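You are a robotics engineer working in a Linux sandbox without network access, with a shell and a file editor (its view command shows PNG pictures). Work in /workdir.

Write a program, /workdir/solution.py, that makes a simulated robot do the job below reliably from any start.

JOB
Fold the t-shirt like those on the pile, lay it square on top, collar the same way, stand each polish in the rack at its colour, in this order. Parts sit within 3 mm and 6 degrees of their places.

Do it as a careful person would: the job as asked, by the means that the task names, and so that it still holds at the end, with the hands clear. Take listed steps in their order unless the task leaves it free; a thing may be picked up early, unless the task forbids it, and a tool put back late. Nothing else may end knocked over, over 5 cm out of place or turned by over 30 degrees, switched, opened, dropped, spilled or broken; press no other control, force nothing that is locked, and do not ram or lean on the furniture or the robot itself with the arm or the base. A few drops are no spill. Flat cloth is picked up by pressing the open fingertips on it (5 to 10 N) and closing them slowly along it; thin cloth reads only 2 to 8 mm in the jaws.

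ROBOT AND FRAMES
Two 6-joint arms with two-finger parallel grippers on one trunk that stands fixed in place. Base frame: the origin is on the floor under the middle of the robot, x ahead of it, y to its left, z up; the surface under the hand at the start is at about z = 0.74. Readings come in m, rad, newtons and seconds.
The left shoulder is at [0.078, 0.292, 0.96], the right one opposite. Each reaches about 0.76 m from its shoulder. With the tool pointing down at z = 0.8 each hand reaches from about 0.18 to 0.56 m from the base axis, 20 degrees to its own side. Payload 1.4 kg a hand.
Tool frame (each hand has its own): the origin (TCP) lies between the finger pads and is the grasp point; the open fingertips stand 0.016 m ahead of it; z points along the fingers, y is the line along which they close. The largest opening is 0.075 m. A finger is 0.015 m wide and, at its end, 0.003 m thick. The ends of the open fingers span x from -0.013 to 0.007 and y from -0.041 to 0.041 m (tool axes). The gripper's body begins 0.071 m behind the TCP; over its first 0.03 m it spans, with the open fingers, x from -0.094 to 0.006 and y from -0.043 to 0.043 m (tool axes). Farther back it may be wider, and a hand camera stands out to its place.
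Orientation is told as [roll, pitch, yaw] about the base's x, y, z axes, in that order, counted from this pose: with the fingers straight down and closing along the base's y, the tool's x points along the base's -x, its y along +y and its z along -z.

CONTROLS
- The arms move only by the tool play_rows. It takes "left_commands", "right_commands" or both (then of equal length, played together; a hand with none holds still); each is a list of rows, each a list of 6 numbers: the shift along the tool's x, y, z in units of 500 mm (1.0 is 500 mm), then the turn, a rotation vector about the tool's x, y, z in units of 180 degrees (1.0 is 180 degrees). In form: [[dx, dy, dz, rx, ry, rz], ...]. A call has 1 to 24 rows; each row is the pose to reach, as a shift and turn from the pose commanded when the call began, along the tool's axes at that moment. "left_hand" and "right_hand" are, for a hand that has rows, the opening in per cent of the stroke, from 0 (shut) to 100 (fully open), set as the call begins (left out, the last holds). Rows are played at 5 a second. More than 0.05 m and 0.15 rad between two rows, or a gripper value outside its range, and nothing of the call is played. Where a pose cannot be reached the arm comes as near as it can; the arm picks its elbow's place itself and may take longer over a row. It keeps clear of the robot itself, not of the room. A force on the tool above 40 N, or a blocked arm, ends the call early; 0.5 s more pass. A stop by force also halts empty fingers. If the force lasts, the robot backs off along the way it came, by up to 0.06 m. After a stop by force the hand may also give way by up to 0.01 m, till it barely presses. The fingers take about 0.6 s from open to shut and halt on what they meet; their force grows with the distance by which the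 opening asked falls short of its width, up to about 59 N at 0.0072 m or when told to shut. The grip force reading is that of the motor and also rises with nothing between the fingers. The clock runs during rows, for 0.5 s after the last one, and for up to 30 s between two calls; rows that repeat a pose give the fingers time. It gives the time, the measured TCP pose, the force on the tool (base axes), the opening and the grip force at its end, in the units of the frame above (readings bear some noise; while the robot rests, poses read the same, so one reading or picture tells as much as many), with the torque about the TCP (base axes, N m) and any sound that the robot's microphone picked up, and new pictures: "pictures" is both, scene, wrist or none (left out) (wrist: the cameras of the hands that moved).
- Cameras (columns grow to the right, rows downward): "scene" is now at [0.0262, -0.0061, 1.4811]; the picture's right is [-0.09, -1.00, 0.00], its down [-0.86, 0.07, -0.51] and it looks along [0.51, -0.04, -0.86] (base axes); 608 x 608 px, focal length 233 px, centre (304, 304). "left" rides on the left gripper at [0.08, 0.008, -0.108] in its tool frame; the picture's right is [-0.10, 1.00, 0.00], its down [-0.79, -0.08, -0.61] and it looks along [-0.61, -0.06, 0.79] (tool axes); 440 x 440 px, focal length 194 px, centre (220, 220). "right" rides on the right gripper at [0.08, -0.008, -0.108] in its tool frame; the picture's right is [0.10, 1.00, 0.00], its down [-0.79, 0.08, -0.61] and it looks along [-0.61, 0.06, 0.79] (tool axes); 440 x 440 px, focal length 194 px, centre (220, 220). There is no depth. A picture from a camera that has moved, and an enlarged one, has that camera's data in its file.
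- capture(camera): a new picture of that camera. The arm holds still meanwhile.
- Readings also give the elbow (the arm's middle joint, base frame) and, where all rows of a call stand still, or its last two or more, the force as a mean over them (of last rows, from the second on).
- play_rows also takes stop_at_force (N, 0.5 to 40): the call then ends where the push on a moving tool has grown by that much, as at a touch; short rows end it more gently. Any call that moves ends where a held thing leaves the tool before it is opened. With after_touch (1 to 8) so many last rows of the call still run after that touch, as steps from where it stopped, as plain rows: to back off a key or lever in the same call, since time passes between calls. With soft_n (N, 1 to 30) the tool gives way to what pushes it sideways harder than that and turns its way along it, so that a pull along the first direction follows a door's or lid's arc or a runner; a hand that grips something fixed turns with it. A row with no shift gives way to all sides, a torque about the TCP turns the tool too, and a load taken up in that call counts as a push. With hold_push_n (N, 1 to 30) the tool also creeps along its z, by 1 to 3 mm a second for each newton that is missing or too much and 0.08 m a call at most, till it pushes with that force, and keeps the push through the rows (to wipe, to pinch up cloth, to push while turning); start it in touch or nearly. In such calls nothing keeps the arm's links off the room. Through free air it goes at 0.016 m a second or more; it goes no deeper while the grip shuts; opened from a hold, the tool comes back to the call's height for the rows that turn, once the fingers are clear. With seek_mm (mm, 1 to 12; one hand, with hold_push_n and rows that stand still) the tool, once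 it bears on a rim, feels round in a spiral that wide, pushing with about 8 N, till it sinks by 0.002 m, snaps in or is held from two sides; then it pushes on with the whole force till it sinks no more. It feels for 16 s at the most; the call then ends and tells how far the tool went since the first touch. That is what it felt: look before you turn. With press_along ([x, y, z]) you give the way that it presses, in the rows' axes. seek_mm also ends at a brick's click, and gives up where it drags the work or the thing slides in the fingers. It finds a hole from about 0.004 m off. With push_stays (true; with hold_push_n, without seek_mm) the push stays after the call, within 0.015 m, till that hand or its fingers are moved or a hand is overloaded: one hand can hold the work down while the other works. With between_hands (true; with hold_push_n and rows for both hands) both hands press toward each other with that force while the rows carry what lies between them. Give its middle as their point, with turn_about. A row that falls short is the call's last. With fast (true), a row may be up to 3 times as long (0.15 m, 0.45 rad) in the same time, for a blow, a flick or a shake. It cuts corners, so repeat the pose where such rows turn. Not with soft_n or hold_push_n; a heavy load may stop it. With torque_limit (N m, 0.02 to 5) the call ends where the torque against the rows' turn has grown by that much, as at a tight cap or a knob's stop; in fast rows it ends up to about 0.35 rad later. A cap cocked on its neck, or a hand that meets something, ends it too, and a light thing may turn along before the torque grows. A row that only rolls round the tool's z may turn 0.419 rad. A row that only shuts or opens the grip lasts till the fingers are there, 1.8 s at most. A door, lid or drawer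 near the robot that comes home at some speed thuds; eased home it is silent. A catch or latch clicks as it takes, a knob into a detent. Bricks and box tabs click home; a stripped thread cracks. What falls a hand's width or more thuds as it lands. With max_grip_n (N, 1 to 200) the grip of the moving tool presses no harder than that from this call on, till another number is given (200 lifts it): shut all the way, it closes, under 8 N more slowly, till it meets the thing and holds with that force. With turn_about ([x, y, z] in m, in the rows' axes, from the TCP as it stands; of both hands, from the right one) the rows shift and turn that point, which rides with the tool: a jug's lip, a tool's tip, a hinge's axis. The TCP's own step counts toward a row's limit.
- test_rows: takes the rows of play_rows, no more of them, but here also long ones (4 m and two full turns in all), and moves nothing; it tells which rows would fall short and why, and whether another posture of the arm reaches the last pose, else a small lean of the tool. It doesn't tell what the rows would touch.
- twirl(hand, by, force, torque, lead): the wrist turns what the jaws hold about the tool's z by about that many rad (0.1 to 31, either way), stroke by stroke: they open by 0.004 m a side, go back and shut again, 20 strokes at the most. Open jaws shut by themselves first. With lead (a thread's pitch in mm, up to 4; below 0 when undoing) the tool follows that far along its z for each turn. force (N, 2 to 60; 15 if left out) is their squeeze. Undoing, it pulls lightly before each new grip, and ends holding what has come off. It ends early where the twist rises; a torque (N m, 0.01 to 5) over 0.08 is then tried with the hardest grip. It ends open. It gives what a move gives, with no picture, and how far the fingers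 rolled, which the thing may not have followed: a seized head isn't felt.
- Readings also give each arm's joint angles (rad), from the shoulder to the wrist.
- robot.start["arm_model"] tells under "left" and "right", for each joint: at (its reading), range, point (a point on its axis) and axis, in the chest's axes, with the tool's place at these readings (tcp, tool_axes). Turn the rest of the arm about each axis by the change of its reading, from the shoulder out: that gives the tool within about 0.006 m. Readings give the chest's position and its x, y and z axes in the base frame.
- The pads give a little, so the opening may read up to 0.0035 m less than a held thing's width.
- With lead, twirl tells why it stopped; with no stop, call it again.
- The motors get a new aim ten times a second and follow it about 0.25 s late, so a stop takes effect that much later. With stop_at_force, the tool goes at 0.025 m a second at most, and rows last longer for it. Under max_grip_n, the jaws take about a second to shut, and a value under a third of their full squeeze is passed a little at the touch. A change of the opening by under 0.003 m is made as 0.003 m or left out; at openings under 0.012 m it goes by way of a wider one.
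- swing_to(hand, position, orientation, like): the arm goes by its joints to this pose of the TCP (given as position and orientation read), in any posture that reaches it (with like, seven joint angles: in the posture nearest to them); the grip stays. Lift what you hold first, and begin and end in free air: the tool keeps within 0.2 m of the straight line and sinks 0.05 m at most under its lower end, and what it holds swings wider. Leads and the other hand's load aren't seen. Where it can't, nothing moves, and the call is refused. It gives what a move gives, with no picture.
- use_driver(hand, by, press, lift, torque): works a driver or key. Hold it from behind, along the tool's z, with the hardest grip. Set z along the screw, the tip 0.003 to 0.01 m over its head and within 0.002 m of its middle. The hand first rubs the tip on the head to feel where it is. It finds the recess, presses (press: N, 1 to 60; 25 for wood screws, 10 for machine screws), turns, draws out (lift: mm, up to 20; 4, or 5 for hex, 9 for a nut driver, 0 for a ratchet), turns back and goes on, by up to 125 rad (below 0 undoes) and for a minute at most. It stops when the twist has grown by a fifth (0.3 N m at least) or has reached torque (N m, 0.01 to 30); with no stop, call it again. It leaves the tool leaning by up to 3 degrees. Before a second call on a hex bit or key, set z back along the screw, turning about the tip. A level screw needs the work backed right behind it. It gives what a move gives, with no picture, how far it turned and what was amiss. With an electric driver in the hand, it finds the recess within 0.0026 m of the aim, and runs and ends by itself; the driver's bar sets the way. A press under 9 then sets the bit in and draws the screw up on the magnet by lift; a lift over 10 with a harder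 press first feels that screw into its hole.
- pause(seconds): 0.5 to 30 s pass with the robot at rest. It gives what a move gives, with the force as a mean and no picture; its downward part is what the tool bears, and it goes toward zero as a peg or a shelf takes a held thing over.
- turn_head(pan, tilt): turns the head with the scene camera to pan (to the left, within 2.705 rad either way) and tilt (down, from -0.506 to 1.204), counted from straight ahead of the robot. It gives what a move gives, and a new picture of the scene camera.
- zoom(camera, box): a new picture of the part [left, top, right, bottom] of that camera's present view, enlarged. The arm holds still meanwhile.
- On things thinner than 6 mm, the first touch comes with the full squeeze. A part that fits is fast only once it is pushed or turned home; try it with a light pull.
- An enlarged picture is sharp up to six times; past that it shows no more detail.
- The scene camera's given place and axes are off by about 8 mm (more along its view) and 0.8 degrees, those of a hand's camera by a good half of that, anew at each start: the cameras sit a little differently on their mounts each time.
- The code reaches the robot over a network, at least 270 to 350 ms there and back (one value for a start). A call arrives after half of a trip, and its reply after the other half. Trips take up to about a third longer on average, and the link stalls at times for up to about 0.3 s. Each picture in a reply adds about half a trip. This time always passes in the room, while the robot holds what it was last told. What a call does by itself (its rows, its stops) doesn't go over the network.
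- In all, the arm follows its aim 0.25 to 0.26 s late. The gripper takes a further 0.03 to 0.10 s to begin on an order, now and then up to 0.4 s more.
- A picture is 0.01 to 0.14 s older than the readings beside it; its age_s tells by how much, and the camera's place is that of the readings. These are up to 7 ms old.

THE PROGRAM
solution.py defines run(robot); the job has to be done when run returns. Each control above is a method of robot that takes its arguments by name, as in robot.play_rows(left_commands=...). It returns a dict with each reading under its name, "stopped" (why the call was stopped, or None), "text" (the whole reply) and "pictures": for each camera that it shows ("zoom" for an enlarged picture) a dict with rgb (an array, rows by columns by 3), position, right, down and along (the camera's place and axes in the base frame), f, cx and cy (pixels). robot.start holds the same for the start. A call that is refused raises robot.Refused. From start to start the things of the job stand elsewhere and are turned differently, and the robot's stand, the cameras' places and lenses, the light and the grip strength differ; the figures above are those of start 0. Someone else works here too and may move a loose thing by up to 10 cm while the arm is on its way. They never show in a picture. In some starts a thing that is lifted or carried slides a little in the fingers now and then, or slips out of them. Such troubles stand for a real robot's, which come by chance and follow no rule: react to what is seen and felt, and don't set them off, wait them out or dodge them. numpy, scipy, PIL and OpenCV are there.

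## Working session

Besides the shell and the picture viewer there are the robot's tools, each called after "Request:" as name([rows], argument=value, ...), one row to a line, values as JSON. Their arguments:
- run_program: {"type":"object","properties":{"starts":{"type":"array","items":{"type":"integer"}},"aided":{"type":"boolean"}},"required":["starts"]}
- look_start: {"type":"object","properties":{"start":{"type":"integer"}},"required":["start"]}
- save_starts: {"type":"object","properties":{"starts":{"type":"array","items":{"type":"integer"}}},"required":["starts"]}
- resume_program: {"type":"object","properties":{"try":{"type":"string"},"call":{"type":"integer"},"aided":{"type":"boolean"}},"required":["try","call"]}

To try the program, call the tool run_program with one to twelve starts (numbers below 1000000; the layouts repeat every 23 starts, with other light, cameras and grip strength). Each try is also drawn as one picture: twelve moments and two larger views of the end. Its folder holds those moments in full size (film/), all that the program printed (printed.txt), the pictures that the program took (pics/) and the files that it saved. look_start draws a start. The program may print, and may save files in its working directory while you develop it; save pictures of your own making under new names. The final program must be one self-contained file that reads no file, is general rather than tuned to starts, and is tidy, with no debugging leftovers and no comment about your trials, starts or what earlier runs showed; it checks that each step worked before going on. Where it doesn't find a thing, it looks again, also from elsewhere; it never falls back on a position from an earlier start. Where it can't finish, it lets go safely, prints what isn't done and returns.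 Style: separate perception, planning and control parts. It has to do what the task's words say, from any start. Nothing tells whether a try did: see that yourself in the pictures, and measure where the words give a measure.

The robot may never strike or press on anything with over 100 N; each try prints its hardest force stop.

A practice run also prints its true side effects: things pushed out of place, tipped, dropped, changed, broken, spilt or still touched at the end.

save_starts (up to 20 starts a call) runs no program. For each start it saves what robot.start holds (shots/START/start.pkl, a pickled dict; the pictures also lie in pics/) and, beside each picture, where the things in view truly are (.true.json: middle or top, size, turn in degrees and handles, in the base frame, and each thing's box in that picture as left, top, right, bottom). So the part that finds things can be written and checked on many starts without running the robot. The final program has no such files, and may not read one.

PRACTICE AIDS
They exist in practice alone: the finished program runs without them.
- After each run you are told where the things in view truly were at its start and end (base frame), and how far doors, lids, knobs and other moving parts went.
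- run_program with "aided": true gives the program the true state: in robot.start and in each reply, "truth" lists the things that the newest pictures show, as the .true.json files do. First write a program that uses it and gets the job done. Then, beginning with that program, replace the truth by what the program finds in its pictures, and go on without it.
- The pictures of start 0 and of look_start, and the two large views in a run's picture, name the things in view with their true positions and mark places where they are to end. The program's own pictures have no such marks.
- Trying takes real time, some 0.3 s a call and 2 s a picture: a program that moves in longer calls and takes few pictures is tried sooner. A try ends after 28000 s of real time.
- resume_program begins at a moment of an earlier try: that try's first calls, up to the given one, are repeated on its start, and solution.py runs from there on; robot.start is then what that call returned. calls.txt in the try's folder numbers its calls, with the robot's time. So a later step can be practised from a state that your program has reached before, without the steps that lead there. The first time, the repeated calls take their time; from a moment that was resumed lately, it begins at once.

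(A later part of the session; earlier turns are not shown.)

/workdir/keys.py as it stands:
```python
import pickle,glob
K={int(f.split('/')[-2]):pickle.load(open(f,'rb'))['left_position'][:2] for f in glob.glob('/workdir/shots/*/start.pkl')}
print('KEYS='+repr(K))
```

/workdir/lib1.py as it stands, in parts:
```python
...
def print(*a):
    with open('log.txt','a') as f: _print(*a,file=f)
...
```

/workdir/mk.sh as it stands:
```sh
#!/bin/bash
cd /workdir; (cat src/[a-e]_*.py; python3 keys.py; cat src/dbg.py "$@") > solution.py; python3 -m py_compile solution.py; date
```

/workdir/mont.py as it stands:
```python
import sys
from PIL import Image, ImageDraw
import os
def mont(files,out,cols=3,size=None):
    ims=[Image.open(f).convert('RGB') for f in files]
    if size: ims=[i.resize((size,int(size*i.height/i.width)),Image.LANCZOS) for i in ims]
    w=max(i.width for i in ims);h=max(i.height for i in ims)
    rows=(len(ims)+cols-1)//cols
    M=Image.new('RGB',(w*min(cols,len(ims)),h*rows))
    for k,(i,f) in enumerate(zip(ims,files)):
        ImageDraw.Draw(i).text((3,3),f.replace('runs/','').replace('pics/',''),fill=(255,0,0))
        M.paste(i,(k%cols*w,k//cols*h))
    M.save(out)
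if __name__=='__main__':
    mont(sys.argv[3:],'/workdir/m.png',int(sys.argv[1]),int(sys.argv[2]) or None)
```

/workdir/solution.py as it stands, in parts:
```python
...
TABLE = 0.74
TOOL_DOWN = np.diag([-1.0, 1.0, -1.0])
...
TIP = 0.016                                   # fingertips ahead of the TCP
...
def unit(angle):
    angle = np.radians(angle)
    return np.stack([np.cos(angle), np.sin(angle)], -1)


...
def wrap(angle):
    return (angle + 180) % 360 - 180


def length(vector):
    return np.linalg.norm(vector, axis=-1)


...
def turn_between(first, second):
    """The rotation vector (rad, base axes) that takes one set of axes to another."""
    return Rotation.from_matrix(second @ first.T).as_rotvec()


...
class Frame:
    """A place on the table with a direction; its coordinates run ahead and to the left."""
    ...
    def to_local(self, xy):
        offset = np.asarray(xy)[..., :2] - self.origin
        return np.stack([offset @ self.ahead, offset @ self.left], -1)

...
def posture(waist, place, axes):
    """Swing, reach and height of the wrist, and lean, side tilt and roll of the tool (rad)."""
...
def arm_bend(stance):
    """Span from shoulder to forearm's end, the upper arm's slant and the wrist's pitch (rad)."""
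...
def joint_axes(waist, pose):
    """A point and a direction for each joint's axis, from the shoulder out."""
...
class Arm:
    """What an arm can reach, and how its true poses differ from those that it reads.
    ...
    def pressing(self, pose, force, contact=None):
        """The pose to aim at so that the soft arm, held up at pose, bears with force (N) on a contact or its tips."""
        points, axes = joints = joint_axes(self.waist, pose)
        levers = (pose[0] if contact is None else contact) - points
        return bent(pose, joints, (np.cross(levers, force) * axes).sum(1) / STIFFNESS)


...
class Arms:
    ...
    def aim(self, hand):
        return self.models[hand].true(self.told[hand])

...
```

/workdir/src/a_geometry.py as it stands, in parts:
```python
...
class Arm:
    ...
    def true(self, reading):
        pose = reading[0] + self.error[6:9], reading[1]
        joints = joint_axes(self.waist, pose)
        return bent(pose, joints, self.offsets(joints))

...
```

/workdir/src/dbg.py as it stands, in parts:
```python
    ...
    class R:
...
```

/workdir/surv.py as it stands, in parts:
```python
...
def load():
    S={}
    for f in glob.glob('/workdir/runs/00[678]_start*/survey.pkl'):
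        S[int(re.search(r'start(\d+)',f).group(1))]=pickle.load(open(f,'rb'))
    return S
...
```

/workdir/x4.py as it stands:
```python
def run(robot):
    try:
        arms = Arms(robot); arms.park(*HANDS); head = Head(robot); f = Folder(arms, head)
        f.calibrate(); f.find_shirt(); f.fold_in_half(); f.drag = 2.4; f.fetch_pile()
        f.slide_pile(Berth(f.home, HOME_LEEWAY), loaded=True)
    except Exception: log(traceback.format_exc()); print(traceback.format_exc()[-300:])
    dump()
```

```bash
cd /workdir && cat > t30.py <<'EOF'
import pickle,sys,numpy as np
class U(pickle.Unpickler):
    def find_class(s,m,n):
        try: return super().find_class(m,n)
        except Exception: return type(n,(),{'__init__':lambda s,*a:None,'__new__':lambda c,*a:object.__new__(c)})
for s in [1,4,5,7,11,12,15]:
    r=U(open(f'runs/023_start{s}/record.pkl','rb')).load()
    L=r['looks']
    for name,pic,col,err,tr,*c in L:
        if name in('return_pile',) or (name=='fold_onto_pile' and pic is [l for l in L if l[0]=='fold_onto_pile'][-1][1]):
            print(s,name,[(t['name'][:6],t.get('centre'),t.get('size'),t.get('yaw')) for t in tr if 'shirt' in t['name']])
print(tr[0])
EOF
python3 t30.py; for s in 1 2 4 5 7 11 12 15; do grep -E '^V|PRESSED' runs/023_start$s/log.txt | cut -c1-150; grep gather runs/023_start$s/log.txt | tail -2 | cut -c1-150; done
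```

```text
1 fold_onto_pile [('green ', [0.403, -0.357, 0.795], None, None), ('folded', [0.416, -0.35, 0.771], [0.215, 0.244, 0.021], -13.0), ('folded', [0.423, -0.35, 0.75], [0.215, 0.244, 0.021], -21.0)]
1 return_pile [('green ', [0.4, -0.547, 0.795], None, None), ('folded', [0.408, -0.558, 0.771], [0.215, 0.244, 0.021], -112.0), ('folded', [0.415, -0.558, 0.75], [0.215, 0.244, 0.021], -108.0)]
4 fold_onto_pile [('green ', [0.402, -0.355, 0.797], None, None), ('folded', [0.407, -0.356, 0.771], [0.215, 0.244, 0.021], 5.0), ('folded', [0.419, -0.354, 0.75], [0.215, 0.244, 0.021], -8.0)]
4 return_pile [('green ', [0.412, -0.593, 0.796], None, None), ('folded', [0.41, -0.597, 0.771], [0.215, 0.244, 0.021], -113.0), ('folded', [0.417, -0.601, 0.75], [0.215, 0.244, 0.021], -111.0)]
5 fold_onto_pile [('green ', [0.404, -0.367, 0.793], None, None), ('folded', [0.419, -0.353, 0.771], [0.215, 0.244, 0.021], -6.0), ('folded', [0.432, -0.354, 0.75], [0.215, 0.244, 0.021], -18.0)]
7 fold_onto_pile [('green ', [0.406, -0.358, 0.795], None, None), ('folded', [0.413, -0.351, 0.771], [0.215, 0.244, 0.021], -12.0), ('folded', [0.434, -0.355, 0.75], [0.215, 0.244, 0.021], -14.0)]
7 return_pile [('green ', [0.388, -0.562, 0.795], None, None), ('folded', [0.398, -0.558, 0.771], [0.215, 0.244, 0.021], -72.0), ('folded', [0.401, -0.551, 0.75], [0.215, 0.244, 0.021], -67.0)]
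11 fold_onto_pile [('green ', [0.416, -0.359, 0.793], None, None), ('folded', [0.428, -0.354, 0.771], [0.215, 0.244, 0.021], -4.0), ('folded', [0.438, -0.353, 0.75], [0.215, 0.244, 0.021], -6.0)]
11 return_pile [('green ', [0.463, -0.569, 0.792], None, None), ('folded', [0.475, -0.575, 0.771], [0.215, 0.244, 0.021], -59.0), ('folded', [0.471, -0.555, 0.75], [0.215, 0.244, 0.021], -59.0)]
12 fold_onto_pile [('green ', [0.43, -0.4, 0.796], None, None), ('folded', [0.424, -0.362, 0.771], [0.215, 0.244, 0.021], -10.0), ('folded', [0.441, -0.36, 0.75], [0.215, 0.244, 0.021], -16.0)]
12 return_pile [('green ', [0.337, -0.567, 0.795], None, None), ('folded', [0.378, -0.556, 0.771], [0.215, 0.244, 0.021], -98.0), ('folded', [0.421, -0.549, 0.75], [0.215, 0.244, 0.021], -89.0)]
15 fold_onto_pile [('green ', [0.417, -0.364, 0.794], None, None), ('folded', [0.418, -0.352, 0.771], [0.215, 0.244, 0.021], -12.0), ('folded', [0.426, -0.352, 0.75], [0.215, 0.244, 0.021], -21.0)]
15 return_pile [('green ', [0.428, -0.469, 0.794], None, None), ('folded', [0.44, -0.48, 0.771], [0.215, 0.244, 0.021], -137.0), ('folded', [0.444, -0.484, 0.75], [0.215, 0.244, 0.021], -135.0)]
{'name': 'green t-shirt', 'centre': [0.428, -0.469, 0.794], 'corners': [[0.408, -0.623, 0.781], [0.577, -0.506, 0.792], [0.432, -0.33, 0.82], [0.287, -0.465, 0.8]], 'top_z': 0.824, 'own_corners': [[0.551, -0.499, 0.783], [0.469, -0.565, 0.783], [0.472, -0.46, 0.783], [0.442, -0.492, 0.793]], 'lies_open': 0.29, 'neck': [0.5, -0.565, 0.795]}
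V 1 {'RAMP': 0.19} 6 True
PRESSED {'left': array([-5.,  1., -2.]), 'right': array([-3., -1.,  1.])}
PRESSED {'left': array([-1.,  3., -0.]), 'right': array([-1., -2.,  3.])}
 253.9 gather:918 l1 p [0.432 0.046 0.743] err [ 17 -10  16] rot [-2 -3  0] F [ 2 -1  6] gap 7.6 41 
 253.9 gather:918 r1 p [ 0.371 -0.123  0.747] err [16 10 15] rot [ 2 -3  0] F [ 0 -1  8] gap 7.2 34 
V 2 {'RAMP': 0.222} 11 False
PRESSED {'left': array([-6.,  3., -1.]), 'right': array([-4., -2.,  1.])}
PRESSED {'left': array([-3.,  4.,  6.]), 'right': array([-4., -4.,  1.])}
PRESSED {'left': array([ 6., -2., 11.]), 'right': array([-2.,  3.,  5.])}
PRESSED {'left': array([-2.,  1.,  8.]), 'right': array([-5., -1.,  3.])}
 225.5 gather:918 l1 p [0.628 0.097 0.74 ] err [ 6  1 25] rot [ 0 -1  0] F [ 4 -2  1] gap 4.0 0 stopped in row 1 (left hand): the force on the tool pa
 225.5 gather:918 r1 p [ 0.53  -0.053  0.748] err [18  2 21] rot [ 1 -4  0] F [11  6  0] gap 1.9 53 stopped in row 1 (left hand): the force on the too
V 3 {'OVERSHOOT': 0.02} 8 True
PRESSED {'left': array([-6.,  1., -4.]), 'right': array([-3., -0.,  0.])}
PRESSED {'left': array([-6.,  5., -6.]), 'right': array([-3., -3.,  1.])}
 232.8 gather:918 l1 p [0.442 0.045 0.737] err [ 18 -12  18] rot [-3 -4  0] F [-1  0  4] gap 4.6 58 
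 232.8 gather:918 r1 p [ 0.388 -0.132  0.745] err [22 10 17] rot [ 2 -4  0] F [-1  0  9] gap 4.2 58 
V 4 {'BULGE': 0.02} 6 False
PRESSED {'left': array([-3.,  1., -5.]), 'right': array([-3., -1., -1.])}
PRESSED {'left': array([-5.,  3., -3.]), 'right': array([-0.,  0.,  3.])}
PRESSED {'left': array([-8.,  5., -4.])}
PRESSED {'left': array([-7.,  4., -3.])}
 174.8 gather:914 l8 p [0.419 0.052 0.741] err [ 1 -3  9] rot [-1  0  0] F [-1  1  3] gap 74.7 0 
 177.7 gather:918 l1 p [0.423 0.05  0.741] err [ 5 -5  9] rot [-1 -1  0] F [0 0 2] gap 3.7 50 
V 5 {'BULGE': -0.015} 11 True
PRESSED {'left': array([-5.,  0., -1.]), 'right': array([-3., -2.,  1.])}
PRESSED {'left': array([-3.,  3., -1.]), 'right': array([-2., -2.,  3.])}
 160.4 gather:918 l1 p [0.428 0.045 0.743] err [ 30 -21  30] rot [-5 -6  0] F [-1  0 11] gap 7.5 37 
 160.4 gather:918 r1 p [ 0.368 -0.127  0.748] err [28 17 24] rot [ 4 -6  0] F [-2 -1 13] gap 7.8 23 
V 7 {'OVERSHOOT': 0.02, 'BULGE': 0.02, 'LEAN': 35} 6 True
PRESSED {'left': array([-2.,  0., -2.]), 'right': array([-1., -0., -1.])}
PRESSED {'left': array([-3.,  4., -0.]), 'right': array([-1., -2.,  2.])}
 259.8 gather:918 l1 p [0.428 0.042 0.743] err [ 17 -12  17] rot [-2 -4  0] F [1 0 5] gap 8.1 9 
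 259.8 gather:918 r1 p [ 0.379 -0.13   0.746] err [20  9 15] rot [ 2 -4  0] F [0 0 6] gap 6.8 36 
V 8 {'OPENING': 0.06} 11 False
PRESSED {'left': array([-5.,  2., -0.]), 'right': array([-5., -2., -4.])}
PRESSED {'left': array([-3.,  3., -1.]), 'right': array([-5., -6., -1.])}
PRESSED {'left': array([-6.,  4., -1.])}
PRESSED {'left': array([-3.,  2.,  1.])}
 195.6 gather:914 l9 p [0.436 0.051 0.745] err [ 6 -5 13] rot [-1 -1  0] F [-1 -1  5] gap 75.0 0 
 197.6 gather:918 l1 p [0.441 0.049 0.744] err [11 -7 12] rot [-1 -2  0] F [-1  1  3] gap 3.4 51 
V 11 {'TAUT': -0.003, 'END': (0.08, 0.015)} 11 True
PRESSED {'left': array([-3., -2., -3.]), 'right': array([-3., -3., -2.])}
PRESSED {'left': array([-2.,  2., -2.]), 'right': array([-2., -2.,  1.])}
 204.4 gather:918 l1 p [0.439 0.048 0.742] err [ 31 -22  30] rot [-5 -6  0] F [ 2 -1 10] gap 7.7 8 
 204.4 gather:918 r1 p [ 0.367 -0.12   0.745] err [27 17 23] rot [ 4 -5  0] F [-1 -1 13] gap 7.0 29 
```

```bash
cd /workdir && cat > t30.py <<'EOF'
import pickle,sys,numpy as np,json,glob
np.set_printoptions(suppress=True,linewidth=200)
class U(pickle.Unpickler):
    def find_class(s,m,n):
        try: return super().find_class(m,n)
        except Exception: return type(n,(),{'__init__':lambda s,*a:None,'__new__':lambda c,*a:object.__new__(c)})
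def rel(tr):
    sl=sorted([t for t in tr if t['name'].startswith('folded')],key=lambda t:t['centre'][2]); sh=[t for t in tr if t['name']=='green t-shirt']
    if not sl or not sh: return 'n/a'
    top=sl[-1]; sh=sh[0]; a=np.radians(top['yaw']+90); R=np.array([[np.cos(a),np.sin(a)],[-np.sin(a),np.cos(a)]])
    f=lambda p:np.round(1000*np.r_[R@(np.array(p[:2])-top['centre'][:2]),p[2]-0.782]).astype(int).tolist()
    return dict(c=f(sh['centre']),corners=[f(p) for p in sh['corners']],neck=f(sh['neck']),top=round(1000*(sh['top_z']-0.782)),open=sh['lies_open'])
if __name__=='__main__':
  for s in [1,4,5,7,11,12,15]:
    r=U(open(f'runs/023_start{s}/record.pkl','rb')).load()
    L=r['looks']
    for name,pic,col,err,tr,*c in L:
        if name in('return_pile',) or (name=='fold_onto_pile' and pic is [l for l in L if l[0]=='fold_onto_pile'][-1][1]):
            print(s,name[:4],rel(tr))
  for s in range(6):
    for f in glob.glob(f'shots/{s}/pics/*scene*.true.json'):
        t=json.load(open(f)); t=t if isinstance(t,list) else t.get('things',t)
        print(s,[(x['centre'],x.get('yaw')) for x in t if x['name'].startswith('folded')])
EOF
python3 t30.py; cat runs/023_start1/log.txt | grep -n 'fold_onto\|let_go\|gather\|pinch' | cut -c1-170 | tail -26
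```

```text
1 fold {'c': [-10, 11, 13], 'corners': [[-119, -70, 30], [91, -107, 7], [109, 114, 7], [-115, 120, 16]], 'neck': [113, -6, 4], 'top': 49, 'open': 0.28}
1 retu {'c': [-12, 7, 13], 'corners': [[87, -111, 7], [109, 106, 7], [-115, 114, 12], [-126, -66, 37]], 'neck': [112, -12, 8], 'top': 48, 'open': 0.28}
4 fold {'c': [1, 5, 15], 'corners': [[-115, 101, 16], [-107, -77, 19], [106, -107, 2], [122, 103, 13]], 'neck': [132, -7, -5], 'top': 46, 'open': 0.29}
4 retu {'c': [0, 4, 14], 'corners': [[103, -110, 2], [126, 101, 17], [-112, 103, 11], [-109, -77, 17]], 'neck': [130, -12, -9], 'top': 45, 'open': 0.29}
5 fold {'c': [-15, 13, 11], 'corners': [[-128, -86, 27], [95, -108, 11], [95, 121, 29], [-124, 112, 31]], 'neck': [112, 6, 1], 'top': 48, 'open': 0.32}
7 fold {'c': [-8, 5, 13], 'corners': [[-105, -91, 10], [100, -101, 9], [88, 123, 0], [-121, 103, 19]], 'neck': [112, 1, 4], 'top': 49, 'open': 0.29}
7 retu {'c': [-11, -1, 13], 'corners': [[-113, -91, 10], [95, -110, 7], [88, 118, 3], [-126, 86, 24]], 'neck': [110, -7, 4], 'top': 49, 'open': 0.28}
11 fold {'c': [-6, 12, 11], 'corners': [[-102, -97, 21], [107, -103, 16], [94, 134, -1], [-120, 105, 29]], 'neck': [119, 8, 2], 'top': 58, 'open': 0.31}
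11 retu {'c': [-7, 11, 10], 'corners': [[-105, -95, 21], [102, -109, 16], [95, 129, -15], [-113, 115, 15]], 'neck': [116, 4, 1], 'top': 57, 'open': 0.31}
12 fold {'c': [-36, -13, 14], 'corners': [[-153, -108, -21], [85, -108, 6], [100, 100, 12], [-115, 95, 28]], 'neck': [105, -6, 1], 'top': 51, 'open': 0.3}
12 retu {'c': [-39, -17, 13], 'corners': [[79, -115, 5], [101, 89, 15], [-118, 92, 29], [-151, -104, -25]], 'neck': [102, -15, 1], 'top': 51, 'open': 0.3}
15 fold {'c': [-12, -2, 12], 'corners': [[-104, -108, 9], [90, -118, 1], [112, 88, 13], [-114, 94, 35]], 'neck': [107, -9, 10], 'top': 43, 'open': 0.29}
15 retu {'c': [-16, -1, 12], 'corners': [[83, -121, -1], [112, 82, 10], [-115, 96, 38], [-115, -102, 18]], 'neck': [103, -14, 13], 'top': 42, 'open': 0.29}
0 []
1 []
2 []
3 []
4 []
5 []
53:  92.0 let_go:922 l5 p [ 0.317 -0.147  0.854] err [ 1  2 -6] rot [0 0 0] F [-3  6 -2] gap 28.1 0 
54:  92.0 let_go:922 r5 p [ 0.597 -0.241  0.853] err [-2  0 -7] rot [0 1 0] F [-12   2  -1] gap 28.4 0 
55:  96.9 let_go:923 l20 p [0.362 0.5   0.929] err [ 2  0 -1] rot [0 0 0] F [6 4 2] gap 28.1 0 
56:  96.9 let_go:923 r20 p [ 0.162 -0.64   0.929] err [ 2  0 -1] rot [0 0 0] F [ 3 -6  1] gap 28.4 0 
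169: 244.5 pinch:910 l22 p [0.431 0.048 0.772] err [3 1 2] rot [0 0 1] F [ 6 -3  0] gap 71.6 0 
170: 244.5 pinch:910 r22 p [ 0.373 -0.124  0.771] err [3 0 2] rot [0 0 0] F [0 0 1] gap 72.0 0 
171: 246.8 gather:914 l7 p [0.427 0.049 0.744] err [11 -7 17] rot [-2 -2  0] F [0 0 4] gap 71.6 0 
172: 246.8 gather:914 r7 p [ 0.369 -0.126  0.747] err [14  8 15] rot [ 2 -3  0] F [ 0  0 10] gap 72.0 0 
174: 252.3 gather:917 l1 p [0.432 0.047 0.743] err [ 16 -10  16] rot [-2 -3  0] F [-1  0  5] gap 10.1 8 
175: 252.3 gather:917 r1 p [ 0.371 -0.124  0.747] err [16 10 15] rot [ 2 -3  0] F [0 0 9] gap 10.4 7 
176: 253.9 gather:918 l1 p [0.432 0.046 0.743] err [ 17 -10  16] rot [-2 -3  0] F [ 2 -1  6] gap 7.6 41 
177: 253.9 gather:918 r1 p [ 0.371 -0.123  0.747] err [16 10 15] rot [ 2 -3  0] F [ 0 -1  8] gap 7.2 34 
178: 254.9 fold_onto_pile:989 l1 p [0.432 0.046 0.743] err [ 17 -10  16] rot [-2 -3  0] F [ 1 -1  6] gap 7.6 41 
179: 254.9 fold_onto_pile:989 r1 p [ 0.371 -0.123  0.747] err [16 10 15] rot [ 2 -3  0] F [0 0 9] gap 7.2 34 
180: 260.9 fold_onto_pile:990 l23 p [ 0.349 -0.247  1.155] err [-5 -1 -7] rot [ 1  1 -1] F [ 2 -8  3] gap 7.6 40 
181: 260.9 fold_onto_pile:990 r23 p [ 0.31  -0.421  1.158] err [ 0  6 -4] rot [2 1 1] F [-2  3 -4] gap 6.8 33 
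182: 262.1 fold_onto_pile:991 l2 p [ 0.349 -0.248  1.154] err [-5 -1 -7] rot [ 1  1 -1] F [ 0 -1 -1] gap 7.6 41 
183: 262.1 fold_onto_pile:991 r2 p [ 0.31  -0.421  1.158] err [ 0  6 -4] rot [2 1 1] F [-1  1 -1] gap 6.8 33 
187: 268.5 fold_onto_pile:993 l23 p [ 0.35  -0.248  0.806] err [ 5 -4  8] rot [-1 -1  0] F [ 4 -8 -1] gap 7.2 39 
188: 268.5 fold_onto_pile:993 r23 p [ 0.307 -0.425  0.801] err [7 0 4] rot [ 0 -1  1] F [ 4 -1  0] gap 6.8 34 
192: 270.5 let_go:921 l2 p [ 0.346 -0.245  0.798] err [ 1 -2  1] rot [-1 -1  0] F [1 0 1] gap 28.1 0 
193: 270.5 let_go:921 r2 p [ 0.306 -0.424  0.8  ] err [6 1 3] rot [ 0 -1  1] F [0 0 1] gap 28.1 0 
194: 272.5 let_go:922 l5 p [ 0.32  -0.238  0.892] err [-1  1 -5] rot [1 0 0] F [-6 10 -3] gap 28.1 0 
195: 272.5 let_go:922 r5 p [ 0.275 -0.418  0.897] err [-1  1  0] rot [0 0 0] F [-5  3 -3] gap 28.1 0 
196: 278.2 let_go:923 l24 p [0.362 0.499 0.928] err [ 2 -1 -1] rot [0 0 0] F [5 2 1] gap 28.1 0 
197: 278.2 let_go:923 r24 p [ 0.161 -0.639  0.931] err [1 1 1] rot [0 0 0] F [ 2 -4  1] gap 28.1 0 
```

```bash
cd /workdir && ls runs/023_start1/pics | tr '\n' ' '; python3 - <<'EOF'
import glob
print(len(glob.glob('/workdir/runs/023_start1/pics/*.png')))
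EOF
```

```text
000_left.json 000_left.png 000_right.json 000_right.png 000_scene.json 000_scene.png 002_scene.json 002_scene.png 003_zoom.json 003_zoom.png 005_left.json 005_left.png 008_left.json 008_left.png 011_left.json 011_left.png 013_left.json 013_left.png 016_left.json 016_left.png 020_right.json 020_right.png 023_right.json 023_right.png 026_right.json 026_right.png 028_right.json 028_right.png 031_right.json 031_right.png 034_zoom.json 034_zoom.png 052_zoom.json 052_zoom.png 053_zoom.json 053_zoom.png 061_zoom.json 061_zoom.png 069_zoom.json 069_zoom.png 076_zoom.json 076_zoom.png 084_zoom.json 084_zoom.png 091_zoom.json 091_zoom.png 099_zoom.json 099_zoom.png 106_zoom.json 106_zoom.png 113_zoom.json 113_zoom.png 120_zoom.json 120_zoom.png 121_zoom.json 121_zoom.png 127_left.json 127_left.png 127_right.json 127_right.png 130_left.json 130_left.png 130_right.json 130_right.png 131_zoom.json 131_zoom.png 133_zoom.json 133_zoom.png 138_zoom.json 138_zoom.png 145_zoom.json 145_zoom.png 151_zoom.json 151_zoom.png 158_zoom.json 158_zoom.png 165_zoom.json 165_zoom.png 172_zoom.json 172_zoom.png 179_zoom.json 179_zoom.png 186_zoom.json 186_zoom.png 193_zoom.json 193_zoom.png 199_zoom.json 199_zoom.png 200_zoom.json 200_zoom.png 45
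```

```bash
cd /workdir && python3 mont.py 3 520 runs/023_start1/pics/{130_left,131_zoom,133_zoom,138_zoom,158_zoom,200_zoom}.png
```

```text
(no output)
```

View /workdir/m.png

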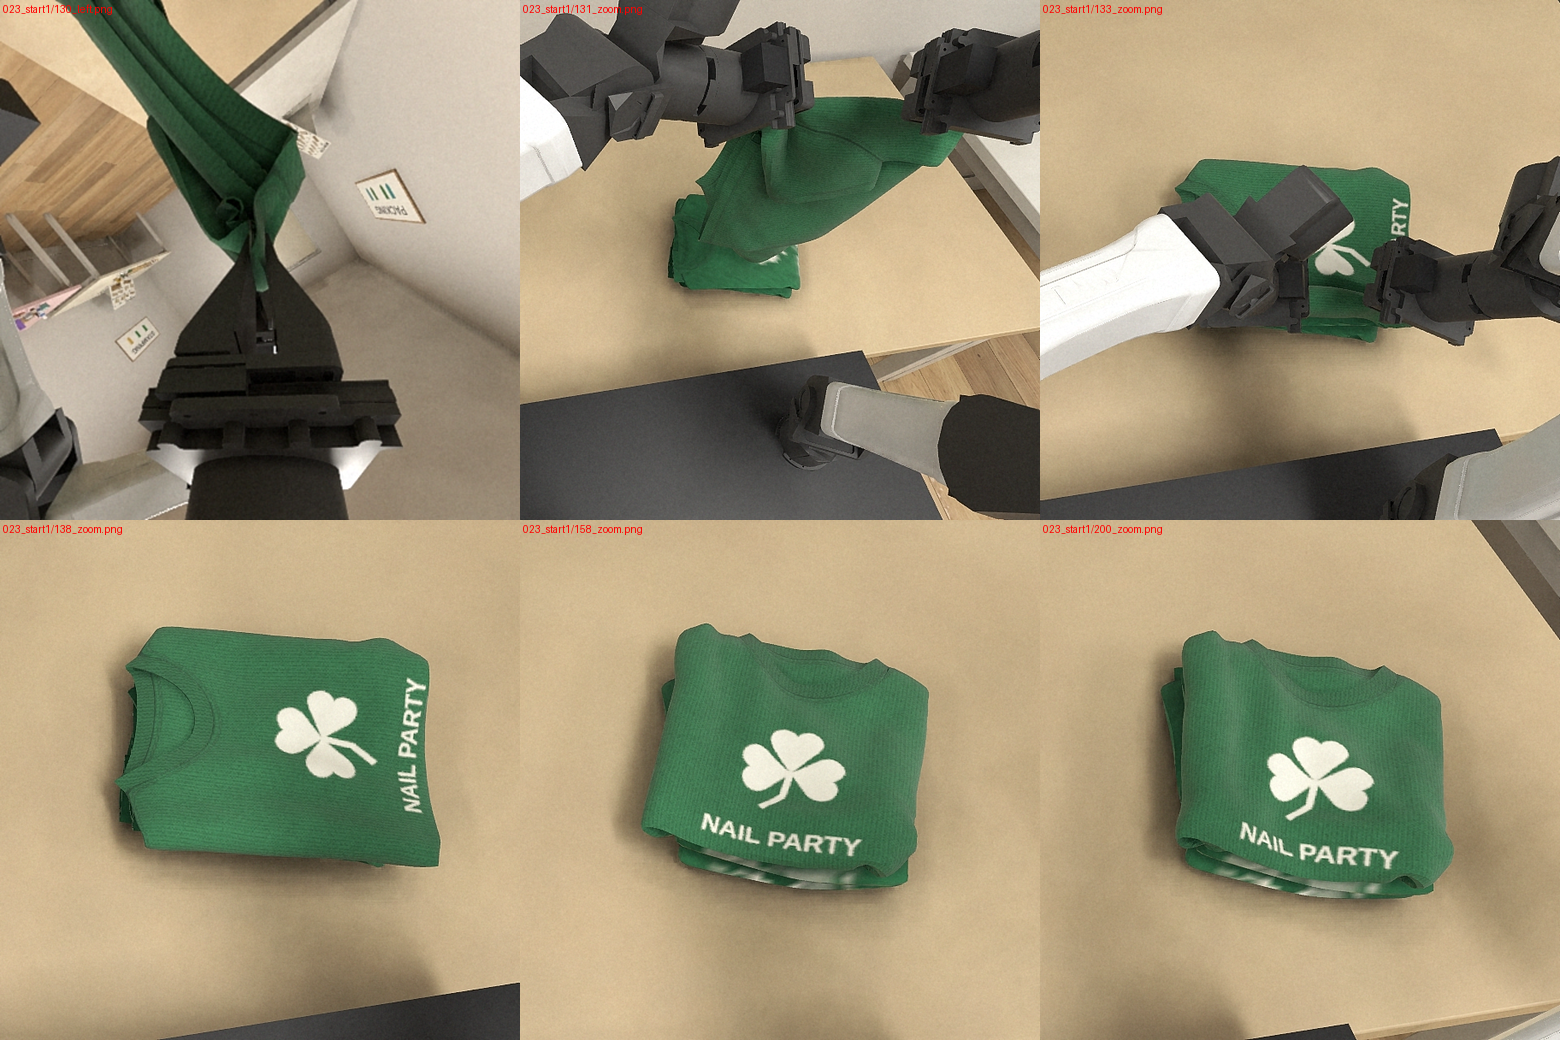

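```bash
cd /workdir && ./mk.sh x4.py >/dev/null && cat > t31.py <<'EOF'
import sys,numpy as np
from t30 import U
import solution as S
from solution import *
np.set_printoptions(suppress=True,linewidth=200,precision=1)
for s in [0,1,4,5,7,9,11,21]:
    rec=U(open(f'runs/026_start{s}/record.pkl','rb')).load()['record']
    for i,(tag,told,errs,r) in enumerate(rec):
        if 'push' not in r or r['stopped']: continue
        poses,opening,pile,plan=r['push']
        arm=Arm('right',errs['right'])
        axes=Rotation.from_euler('xyz',r['right_orientation']).as_matrix()@TOOL_DOWN
        got=arm.true((np.array(r['right_position'])+TIP*axes[:,2],axes)); aim=arm.true(told['right'])
        d=np.r_[got[0]-aim[0],0.2*turn_between(aim[1],got[1])]
        A=np.array([np.r_[(q:=arm.pressing(got,f))[0]-got[0],0.2*turn_between(got[1],q[1])] for f in np.eye(3)]).T
        F=-np.linalg.lstsq(A,d,rcond=None)[0]
        end=plan[-1]; normal=end[2]+plan[4]; n=unit(normal+plan[5])
        travel=length(end[:2]-pile[:2]); sweep=np.hypot(travel,np.sqrt(0.008)*np.radians(wrap(end[2]-pile[2])))
        c=A[:3]@np.r_[n,0]
        print(s,int(plan[4]),plan[7][:3].astype(int),f'ratio {travel/sweep:.2f} F along {F[:2]@n:5.1f} side {F[:2]@unit(normal+plan[5]+90):5.1f} up {F[2]:5.1f} | per N: along {1000*c[:2]@n:4.1f} z {1000*c[2]:4.1f} | dz {1000*d[2]:4.0f} lag {-1000*d[:2]@n:4.0f}')
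EOF
python3 t31.py
```

```text
0 86 [180   4 -44] ratio 0.85 F along   0.4 side   0.1 up   0.5 | per N: along  7.1 z -1.2 | dz   -2 lag    3
0 86 [180   0 -36] ratio 0.81 F along   1.7 side  -1.0 up  -2.7 | per N: along  7.6 z -1.6 | dz   16 lag   18
0 180 [180   4   0] ratio 0.86 F along   4.1 side  -4.3 up   6.8 | per N: along  6.2 z -0.4 | dz   -3 lag   35
0 86 [180 -13   0] ratio 1.00 F along   2.0 side  -0.1 up  -2.9 | per N: along  8.9 z -3.5 | dz   17 lag   27
0 -5 [180   4   0] ratio 0.92 F along   0.9 side  -0.4 up  -1.6 | per N: along  5.8 z  0.4 | dz    3 lag    5
0 180 [180  11   0] ratio 0.90 F along   1.4 side   0.5 up  -1.5 | per N: along  6.3 z  0.5 | dz    3 lag    7
0 270 [ 90  30 -10] ratio 0.90 F along   2.8 side  -0.1 up  -2.5 | per N: along  4.2 z  2.1 | dz    4 lag    6
0 270 [90 30  0] ratio 0.91 F along   1.7 side   0.2 up  -1.1 | per N: along  4.9 z  2.0 | dz    1 lag    6
1 86 [180   4 -28] ratio 0.85 F along   1.2 side  -0.6 up  -1.1 | per N: along  7.7 z -1.2 | dz    5 lag   11
1 180 [180   4   0] ratio 0.87 F along   0.5 side  -0.9 up   1.5 | per N: along  6.5 z -0.1 | dz   -2 lag    5
1 -5 [180   4   0] ratio 0.95 F along   1.6 side  -0.2 up  -0.9 | per N: along  6.1 z  0.2 | dz    1 lag   10
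1 180 [180  11   0] ratio 0.85 F along   0.6 side  -0.5 up  -0.6 | per N: along  6.3 z  0.5 | dz    2 lag    3
1 180 [180  11   0] ratio 0.99 F along   1.2 side   0.4 up  -0.0 | per N: along  6.8 z  0.3 | dz   -1 lag    8
1 270 [90 30  0] ratio 0.86 F along   1.8 side  -0.3 up  -1.6 | per N: along  4.2 z  2.0 | dz    2 lag    4
1 270 [180  11   0] ratio 0.89 F along   1.6 side   0.0 up  -1.4 | per N: along  5.4 z  1.4 | dz    3 lag    7
1 -5 [-90  30   0] ratio 0.85 F along   2.5 side  -0.2 up  -2.3 | per N: along  6.0 z  3.3 | dz   -1 lag    8
4 86 [180   4 -44] ratio 0.89 F along   1.3 side  -0.1 up  -0.4 | per N: along  7.1 z -1.5 | dz    3 lag   10
4 86 [180  -6 -44] ratio 0.90 F along   1.0 side  -0.3 up  -0.5 | per N: along  6.8 z -1.5 | dz    3 lag    9
4 -5 [180   4   0] ratio 0.94 F along   1.5 side  -0.2 up  -1.5 | per N: along  5.4 z  0.6 | dz    2 lag    8
4 180 [180  11   0] ratio 0.87 F along   1.0 side  -0.0 up  -0.6 | per N: along  6.4 z  0.5 | dz    1 lag    7
4 -5 [180  11   0] ratio 0.88 F along   2.4 side   0.3 up  -1.5 | per N: along  3.9 z  1.5 | dz   -1 lag    8
4 270 [90 30 10] ratio 0.93 F along   1.6 side   0.2 up  -1.2 | per N: along  4.9 z  1.6 | dz    1 lag    6
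4 270 [180  11   0] ratio 0.95 F along   1.2 side   0.0 up  -0.8 | per N: along  5.9 z  1.1 | dz    2 lag    6
5 86 [180   0 -44] ratio 0.85 F along   1.2 side   0.1 up  -0.4 | per N: along  7.5 z -1.4 | dz    4 lag   10
5 86 [180  -6 -44] ratio 0.87 F along   0.8 side  -0.3 up  -0.6 | per N: along  6.5 z -1.4 | dz    3 lag    6
5 -5 [180   4   0] ratio 0.98 F along   0.8 side  -0.0 up   0.6 | per N: along  5.6 z  0.4 | dz   -2 lag    5
5 -5 [180  11   0] ratio 0.83 F along   0.1 side   0.0 up   1.5 | per N: along  3.9 z  1.7 | dz   -2 lag    3
5 270 [180  11   0] ratio 0.82 F along   1.4 side   0.5 up  -1.0 | per N: along  6.0 z  0.8 | dz    2 lag    7
5 270 [180  11   0] ratio 0.98 F along   1.3 side   0.1 up  -0.7 | per N: along  6.2 z  0.9 | dz    2 lag    7
5 -5 [90 30  0] ratio 0.98 F along  14.6 side  -6.5 up -21.2 | per N: along  8.9 z  4.7 | dz   -3 lag   30
7 86 [180 -13 -28] ratio 0.97 F along   2.2 side   0.2 up  -0.3 | per N: along  8.5 z -2.8 | dz    7 lag   20
7 -5 [180   4   0] ratio 0.93 F along   1.3 side   0.1 up  -1.0 | per N: along  5.5 z  0.5 | dz    2 lag    7
7 180 [180  11   0] ratio 0.85 F along   1.3 side   0.0 up  -1.3 | per N: along  6.7 z  0.4 | dz    3 lag    8
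7 270 [ 90  30 -10] ratio 0.98 F along   1.6 side  -0.0 up  -1.4 | per N: along  3.8 z  2.1 | dz    1 lag    3
9 86 [180  -6 -44] ratio 0.89 F along   1.3 side  -0.8 up  -2.4 | per N: along  8.2 z -2.4 | dz   20 lag   17
9 86 [180  -6 -44] ratio 0.82 F along   0.7 side   0.5 up   0.5 | per N: along  7.9 z -2.5 | dz    1 lag    4
9 86 [180   0 -44] ratio 0.85 F along   1.6 side  -0.7 up  -2.7 | per N: along  7.1 z -2.1 | dz   19 lag   18
9 180 [180   4   0] ratio 0.89 F along   2.9 side  -1.6 up   1.5 | per N: along  6.8 z -0.4 | dz    1 lag   25
9 -5 [180   4   0] ratio 0.93 F along   2.3 side  -0.9 up  -0.6 | per N: along  6.2 z  0.2 | dz   -0 lag   13
9 270 [180  11  20] ratio 0.96 F along   1.6 side   1.0 up  -1.8 | per N: along  5.6 z  1.6 | dz    1 lag    6
9 270 [180  11  20] ratio 0.97 F along   1.5 side   0.4 up  -1.1 | per N: along  6.2 z  1.2 | dz    2 lag    8
9 270 [180  11  10] ratio 0.99 F along   1.0 side   0.1 up  -0.5 | per N: along  6.6 z  1.1 | dz    1 lag    6
9 270 [180  11  10] ratio 0.84 F along   0.6 side  -0.1 up   0.1 | per N: along  6.2 z  0.6 | dz   -1 lag    4
9 86 [180  11 -36] ratio 0.93 F along   0.8 side  -0.4 up  -0.8 | per N: along  7.8 z -0.2 | dz    5 lag    6
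11 -5 [-90  23   0] ratio 0.79 F along   1.1 side  -0.1 up  -1.0 | per N: along  6.3 z  3.5 | dz   -1 lag    4
11 86 [180   0 -44] ratio 0.98 F along   1.3 side   0.4 up   0.3 | per N: along  8.0 z -2.2 | dz    1 lag   10
11 86 [180   0 -44] ratio 0.87 F along   1.2 side  -0.7 up  -1.1 | per N: along  7.0 z -2.2 | dz    8 lag   12
11 86 [180 -20   0] ratio 0.86 F along   1.5 side  -0.3 up   0.8 | per N: along  8.9 z -3.8 | dz    3 lag   12
11 180 [180  11   0] ratio 0.96 F along   1.4 side   1.2 up  -0.1 | per N: along  5.6 z  0.7 | dz   -2 lag    5
11 -5 [180  11   0] ratio 0.93 F along   4.8 side  -1.3 up  -4.8 | per N: along  4.1 z  1.2 | dz   -0 lag   14
11 270 [ 90  30 -10] ratio 0.99 F along   4.1 side  -0.1 up  -2.4 | per N: along  4.7 z  2.3 | dz   -3 lag   12
11 270 [90 30  0] ratio 1.00 F along  19.4 side  -2.9 up -16.4 | per N: along  6.3 z  2.1 | dz   -6 lag   82
11 270 [90 30  0] ratio 1.00 F along   3.8 side  -0.1 up  -2.9 | per N: along  5.4 z  3.3 | dz   -2 lag   12
21 86 [180   0   0] ratio 0.83 F along   1.0 side  -0.2 up   0.6 | per N: along  8.2 z -0.8 | dz   -1 lag    7
21 -5 [180   4   0] ratio 0.78 F along   0.8 side   0.1 up   0.2 | per N: along  5.3 z  0.6 | dz   -1 lag    5
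21 180 [180  11   0] ratio 0.84 F along   1.1 side  -0.2 up   0.4 | per N: along  7.1 z  0.3 | dz   -2 lag    9
21 86 [180  11   0] ratio 0.86 F along   0.5 side   0.2 up   0.7 | per N: along  7.9 z  0.6 | dz   -2 lag    5
21 270 [180  11   0] ratio 0.87 F along   1.3 side   0.1 up  -0.9 | per N: along  4.2 z  1.4 | dz   -0 lag    4
```

```bash
cd /workdir && cat > t32.py <<'EOF'
import sys,numpy as np
from t30 import U
from solution import *
np.set_printoptions(suppress=True,linewidth=200,precision=1)
rows=[]
for run,ss in (('026',[0,1,4,5,7,9,11,21]),):
  for s in ss:
    rec=U(open(f'runs/{run}_start{s}/record.pkl','rb')).load()['record']
    for i,(tag,told,errs,r) in enumerate(rec):
        if 'push' not in r or r['stopped']: continue
        poses,opening,pile,plan=r['push']
        arm=Arm('right',errs['right'])
        axes=Rotation.from_euler('xyz',r['right_orientation']).as_matrix()@TOOL_DOWN
        p,R=arm.true((np.array(r['right_position'])+TIP*axes[:,2],axes))
        if 'reach' in str(rec[i+1][3].get('text','')): pass
        tr=next((q[3]['truth'] for q in rec[i+1:] if q[3].get('truth') and q[3].get('pictures')),None)
        sl=sorted([t for t in tr if t['name'].startswith('folded')],key=lambda t:t['centre'][2])
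        if len(sl)<2: continue
        low=Frame(sl[0]['centre'],sl[0]['yaw']+90); top=Frame(sl[1]['centre'],sl[1]['yaw']+90)
        tips=[p+R@np.array([x,y*(opening/2+0.003),0]) for x in(0.007,-0.009) for y in(-1,1)]
        loc=[1000*np.r_[low.to_local(t),t[2]-TABLE] for t in tips]
        n=unit(plan[4]); 
        if opening: best=[max(loc[j::2],key=lambda q:q[:2]@n) for j in (0,1)]
        else: best=[max(loc,key=lambda q:q[:2]@n)]
        rows.append((plan[4],plan[6],s,plan[7][:3].astype(int),[b.round().astype(int).tolist() for b in best],round(min(l[2] for l in loc)),np.r_[1000*low.to_local(top.origin),wrap(top.angle-low.angle)].round().astype(int)))
for r in sorted(rows,key=lambda r:r[:2]): print(int(r[0]),int(1000*r[1]),*r[2:])
EOF
python3 t32.py; for s in 0 1 4 5 7 9 11 21; do grep -m2 truth runs/026_start$s/log.txt | tr '\n' ' '; echo; done
```

```text
-5 -46 1 [-90  30   0] [[-125, 10, 5]] 2 [-5 15 -7]
-5 -32 0 [180   4   0] [[-166, -40, 6], [-107, -95, 7]] 5 [-74  42  52]
-5 -32 1 [180   4   0] [[-121, 37, 4], [-121, -44, 6]] 3 [-4 35  7]
-5 -32 9 [180   4   0] [[-167, -20, 4], [-118, -84, 3]] 3 [-63  41  44]
-5 -32 21 [180   4   0] [[-127, 9, 3], [-122, -72, 3]] 2 [2 5 3]
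-5 -25 7 [180   4   0] [[-121, 26, 5], [-119, -54, 6]] 5 [ 0 15  4]
-5 -22 4 [180   4   0] [[-124, 25, 6], [-123, -56, 6]] 5 [ 2 12  4]
-5 -21 5 [90 30  0] [[-118, -37, 3]] 1 [ 0 -2  3]
-5 -17 5 [180   4   0] [[-126, 34, 2], [-126, -47, 2]] 1 [ 2 11  5]
-5 22 4 [180  11   0] [[-112, 79, 4], [-123, -2, 6]] 2 [-1  5  2]
-5 22 5 [180  11   0] [[-117, 66, 4], [-127, -14, 3]] 0 [4 1 6]
-5 22 11 [180  11   0] [[-119, 85, 7], [-125, 4, 4]] 2 [-3  8  1]
-5 45 11 [-90  23   0] [[-115, 59, 4]] 2 [ 2 -3  3]
86 -63 11 [180   0 -44] [[70, -154, 10]] 10 [3 8 4]
86 -62 9 [180   0 -44] [[121, -52, 26]] 22 [-49  60  35]
86 -52 0 [180   0 -36] [[100, -59, 22]] 18 [-54  63  33]
86 -50 1 [180   4 -28] [[68, -117, 12]] 9 [-10  31   7]
86 -48 5 [180  -6 -44] [[76, -100, 10]] 6 [4 7 5]
86 -47 9 [180  -6 -44] [[74, -72, 27]] 23 [-5 19 14]
86 -42 4 [180   4 -44] [[56, -110, 11]] 6 [1 1 4]
86 -41 4 [180  -6 -44] [[66, -112, 10]] 6 [6 4 4]
86 -38 5 [180   0 -44] [[70, -107, 11]] 7 [2 2 4]
86 -35 11 [180 -20   0] [[3, -101, 5], [83, -103, 6]] 5 [ 1 16  3]
86 -35 21 [180   0   0] [[17, -108, 2], [97, -102, 2]] 2 [5 2 4]
86 -25 9 [180  11 -36] [[7, -102, 10]] 8 [-2  7 -7]
86 -20 7 [180 -13 -28] [[37, -105, 13]] 10 [6 7 3]
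86 4 0 [180 -13   0] [[-23, -59, 19], [30, 2, 20]] 19 [-74  44  52]
86 6 11 [180   0 -44] [[8, -103, 9]] 4 [2 6 1]
86 40 21 [180  11   0] [[-89, -103, 4], [-8, -110, 4]] 1 [-3  1  1]
86 52 9 [180  -6 -44] [[-22, -100, 8]] 3 [-3 29 13]
86 54 0 [180   4 -44] [[-53, -101, 6]] 1 [2 4 1]
180 -27 0 [180   4   0] [[16, 118, 5], [-46, 170, -3]] -3 [-70  36  50]
180 -27 1 [180   4   0] [[117, 38, 3], [95, 116, 2]] 1 [-11  28   9]
180 -27 9 [180   4   0] [[26, 117, 7], [-30, 175, 2]] 2 [-65  43  44]
180 8 1 [180  11   0] [[116, -16, 5], [113, 65, 5]] 2 [-2 27  2]
180 15 11 [180  11   0] [[114, -46, 3], [114, 35, 6]] 0 [-1  7  1]
180 20 0 [180  11   0] [[23, 100, 9], [-41, 149, 9]] 6 [-81  35  52]
180 20 1 [180  11   0] [[117, -40, 9], [115, 41, 7]] 5 [ 0 27  8]
180 20 4 [180  11   0] [[117, -55, 7], [116, 26, 7]] 4 [0 3 3]
180 20 7 [180  11   0] [[111, -58, 10], [113, 23, 9]] 6 [0 9 2]
180 20 21 [180  11   0] [[105, -84, 5], [115, -3, 4]] 1 [-3  1  1]
270 -51 9 [180  11  10] [[-46, 97, 6]] 2 [-2  4 -6]
270 3 9 [180  11  10] [[0, 100, 7]] 5 [-1  7 -9]
270 9 11 [90 30  0] [[-24, 104, 0]] -3 [-6 -6 -2]
270 10 5 [180  11   0] [[64, 98, 8], [-17, 92, 7]] 4 [ 1 -2  3]
270 10 11 [90 30  0] [[7, 100, 3]] 1 [-5 -5 -2]
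270 15 11 [ 90  30 -10] [[-11, 98, 6]] 0 [-4  4  0]
270 19 9 [180  11  20] [[14, 101, 8]] 5 [  0   7 -10]
270 30 1 [180  11   0] [[81, 113, 9], [0, 112, 8]] 5 [-6 17 -6]
270 30 4 [180  11   0] [[67, 106, 8], [-14, 101, 7]] 4 [-2  7  0]
270 30 5 [180  11   0] [[60, 114, 8], [-20, 103, 8]] 5 [-2  7  5]
270 30 21 [180  11   0] [[69, 106, 6], [-12, 100, 5]] 3 [-2  3  2]
270 31 9 [180  11  20] [[48, 106, 9]] 4 [  1  13 -11]
270 36 7 [ 90  30 -10] [[5, 102, 10]] 5 [-4  5  2]
270 41 0 [90 30  0] [[-54, 98, 7]] 4 [-44  -8  23]
270 50 1 [90 30  0] [[54, 104, 8]] 5 [-5 12 -5]
270 51 4 [90 30 10] [[39, 95, 7]] 4 [-5 -1  2]
270 53 0 [ 90  30 -10] [[-63, 93, 12]] 7 [-49 -10  27]
   truth [0.472, -0.57, 0.771] 5.0    truth [0.473, -0.563, 0.75] 3.0 
   truth [0.425, -0.569, 0.771] -12.0    truth [0.423, -0.569, 0.75] -15.0 
   truth [0.432, -0.616, 0.771] -15.0    truth [0.43, -0.614, 0.75] -17.0 
   truth [0.455, -0.578, 0.771] -29.0    truth [0.455, -0.569, 0.75] -32.0 
   truth [0.406, -0.563, 0.771] 23.0    truth [0.404, -0.559, 0.75] 20.0 
   truth [0.526, -0.581, 0.771] -19.0    truth [0.524, -0.576, 0.75] -22.0 
   truth [0.482, -0.574, 0.771] 31.0    truth [0.477, -0.572, 0.75] 28.0 
   truth [0.352, -0.504, 0.771] -1.0    truth [0.349, -0.502, 0.75] -4.0 
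```

```bash
cd /workdir && cat > t33.py <<'EOF'
import sys,numpy as np
from t30 import U
from solution import *
np.set_printoptions(suppress=True,linewidth=200,precision=1)
rows=[]
def q(arm,p):
    st=posture(arm.waist,*p); return np.array([arm_bend(st)[2],st[4],st[5]])
for run,ss in (('026',[0,1,4,5,7,9,11,21]),):
  for s in ss:
    rec=U(open(f'runs/{run}_start{s}/record.pkl','rb')).load()['record']
    for i,(tag,told,errs,r) in enumerate(rec):
        if 'push' not in r: continue
        poses,opening,pile,plan=r['push']
        arm=Arm('right',errs['right'])
        axes=Rotation.from_euler('xyz',r['right_orientation']).as_matrix()@TOOL_DOWN
        p,R=arm.true((np.array(r['right_position'])+TIP*axes[:,2],axes))
        dz=[]
        for a,b in zip(poses,poses[1:]):
            n=np.ceil(max(length(a[0]-b[0])/0.022,length(turn_between(a[1],b[1]))/0.14))
            # joint change by least squares on the jacobian
            J=joint_axes(arm.waist,a); Jm=np.r_[np.cross(J[1],a[0]-J[0]).T,J[1].T]
            dq=np.linalg.solve(Jm,np.r_[b[0]-a[0],turn_between(a[1],b[1])])/n/0.2
            tips=[a[0]+a[1]@np.array([0,y*opening/2,0]) for y in(-1,1)]
            dz.append([-0.09*1000*(np.cross(J[1],t-J[0])[3:,2]@dq[3:]) for t in tips])
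        dz=np.array(dz)
        rows.append((dz.max() if dz.max()>-dz.min() else dz.min(),s,int(plan[4]),plan[7][:3].astype(int),round(1000*(p[2]-poses[-1][0][2])),'STOP' if r['stopped'] else ''))
for r in sorted(rows,key=lambda r:r[0]):
    if abs(r[0])>2.5 or r[-1] or r[-2]>6: print(round(r[0],1),*r[1:])
print(len(rows))
EOF
python3 t33.py
```

```text
-4.9 0 86 [180   4 -44] -2 
-4.7 9 86 [180  -6 -44] 1 
-4.2 11 86 [180   0 -44] 1 
-0.8 7 86 [180 -13 -28] 7 
-0.4 0 86 [180 -13   0] 17 
0.2 0 -5 [180   4   0] -3 STOP
0.4 11 270 [90 30  0] 1 STOP
1.2 1 -5 [180  11   0] -1 STOP
1.8 9 86 [180   0 -44] 19 
1.9 11 86 [180   0 -44] 8 
2.1 0 86 [180   0 -36] 16 
2.2 9 86 [180  -6 -44] 20 
2.5 9 -5 [180  11   0] 3 STOP
2.6 1 -5 [-90  30   0] -1 
2.8 1 180 [180   4   0] -2 
3.5 21 86 [180  11   0] -2 
62
```

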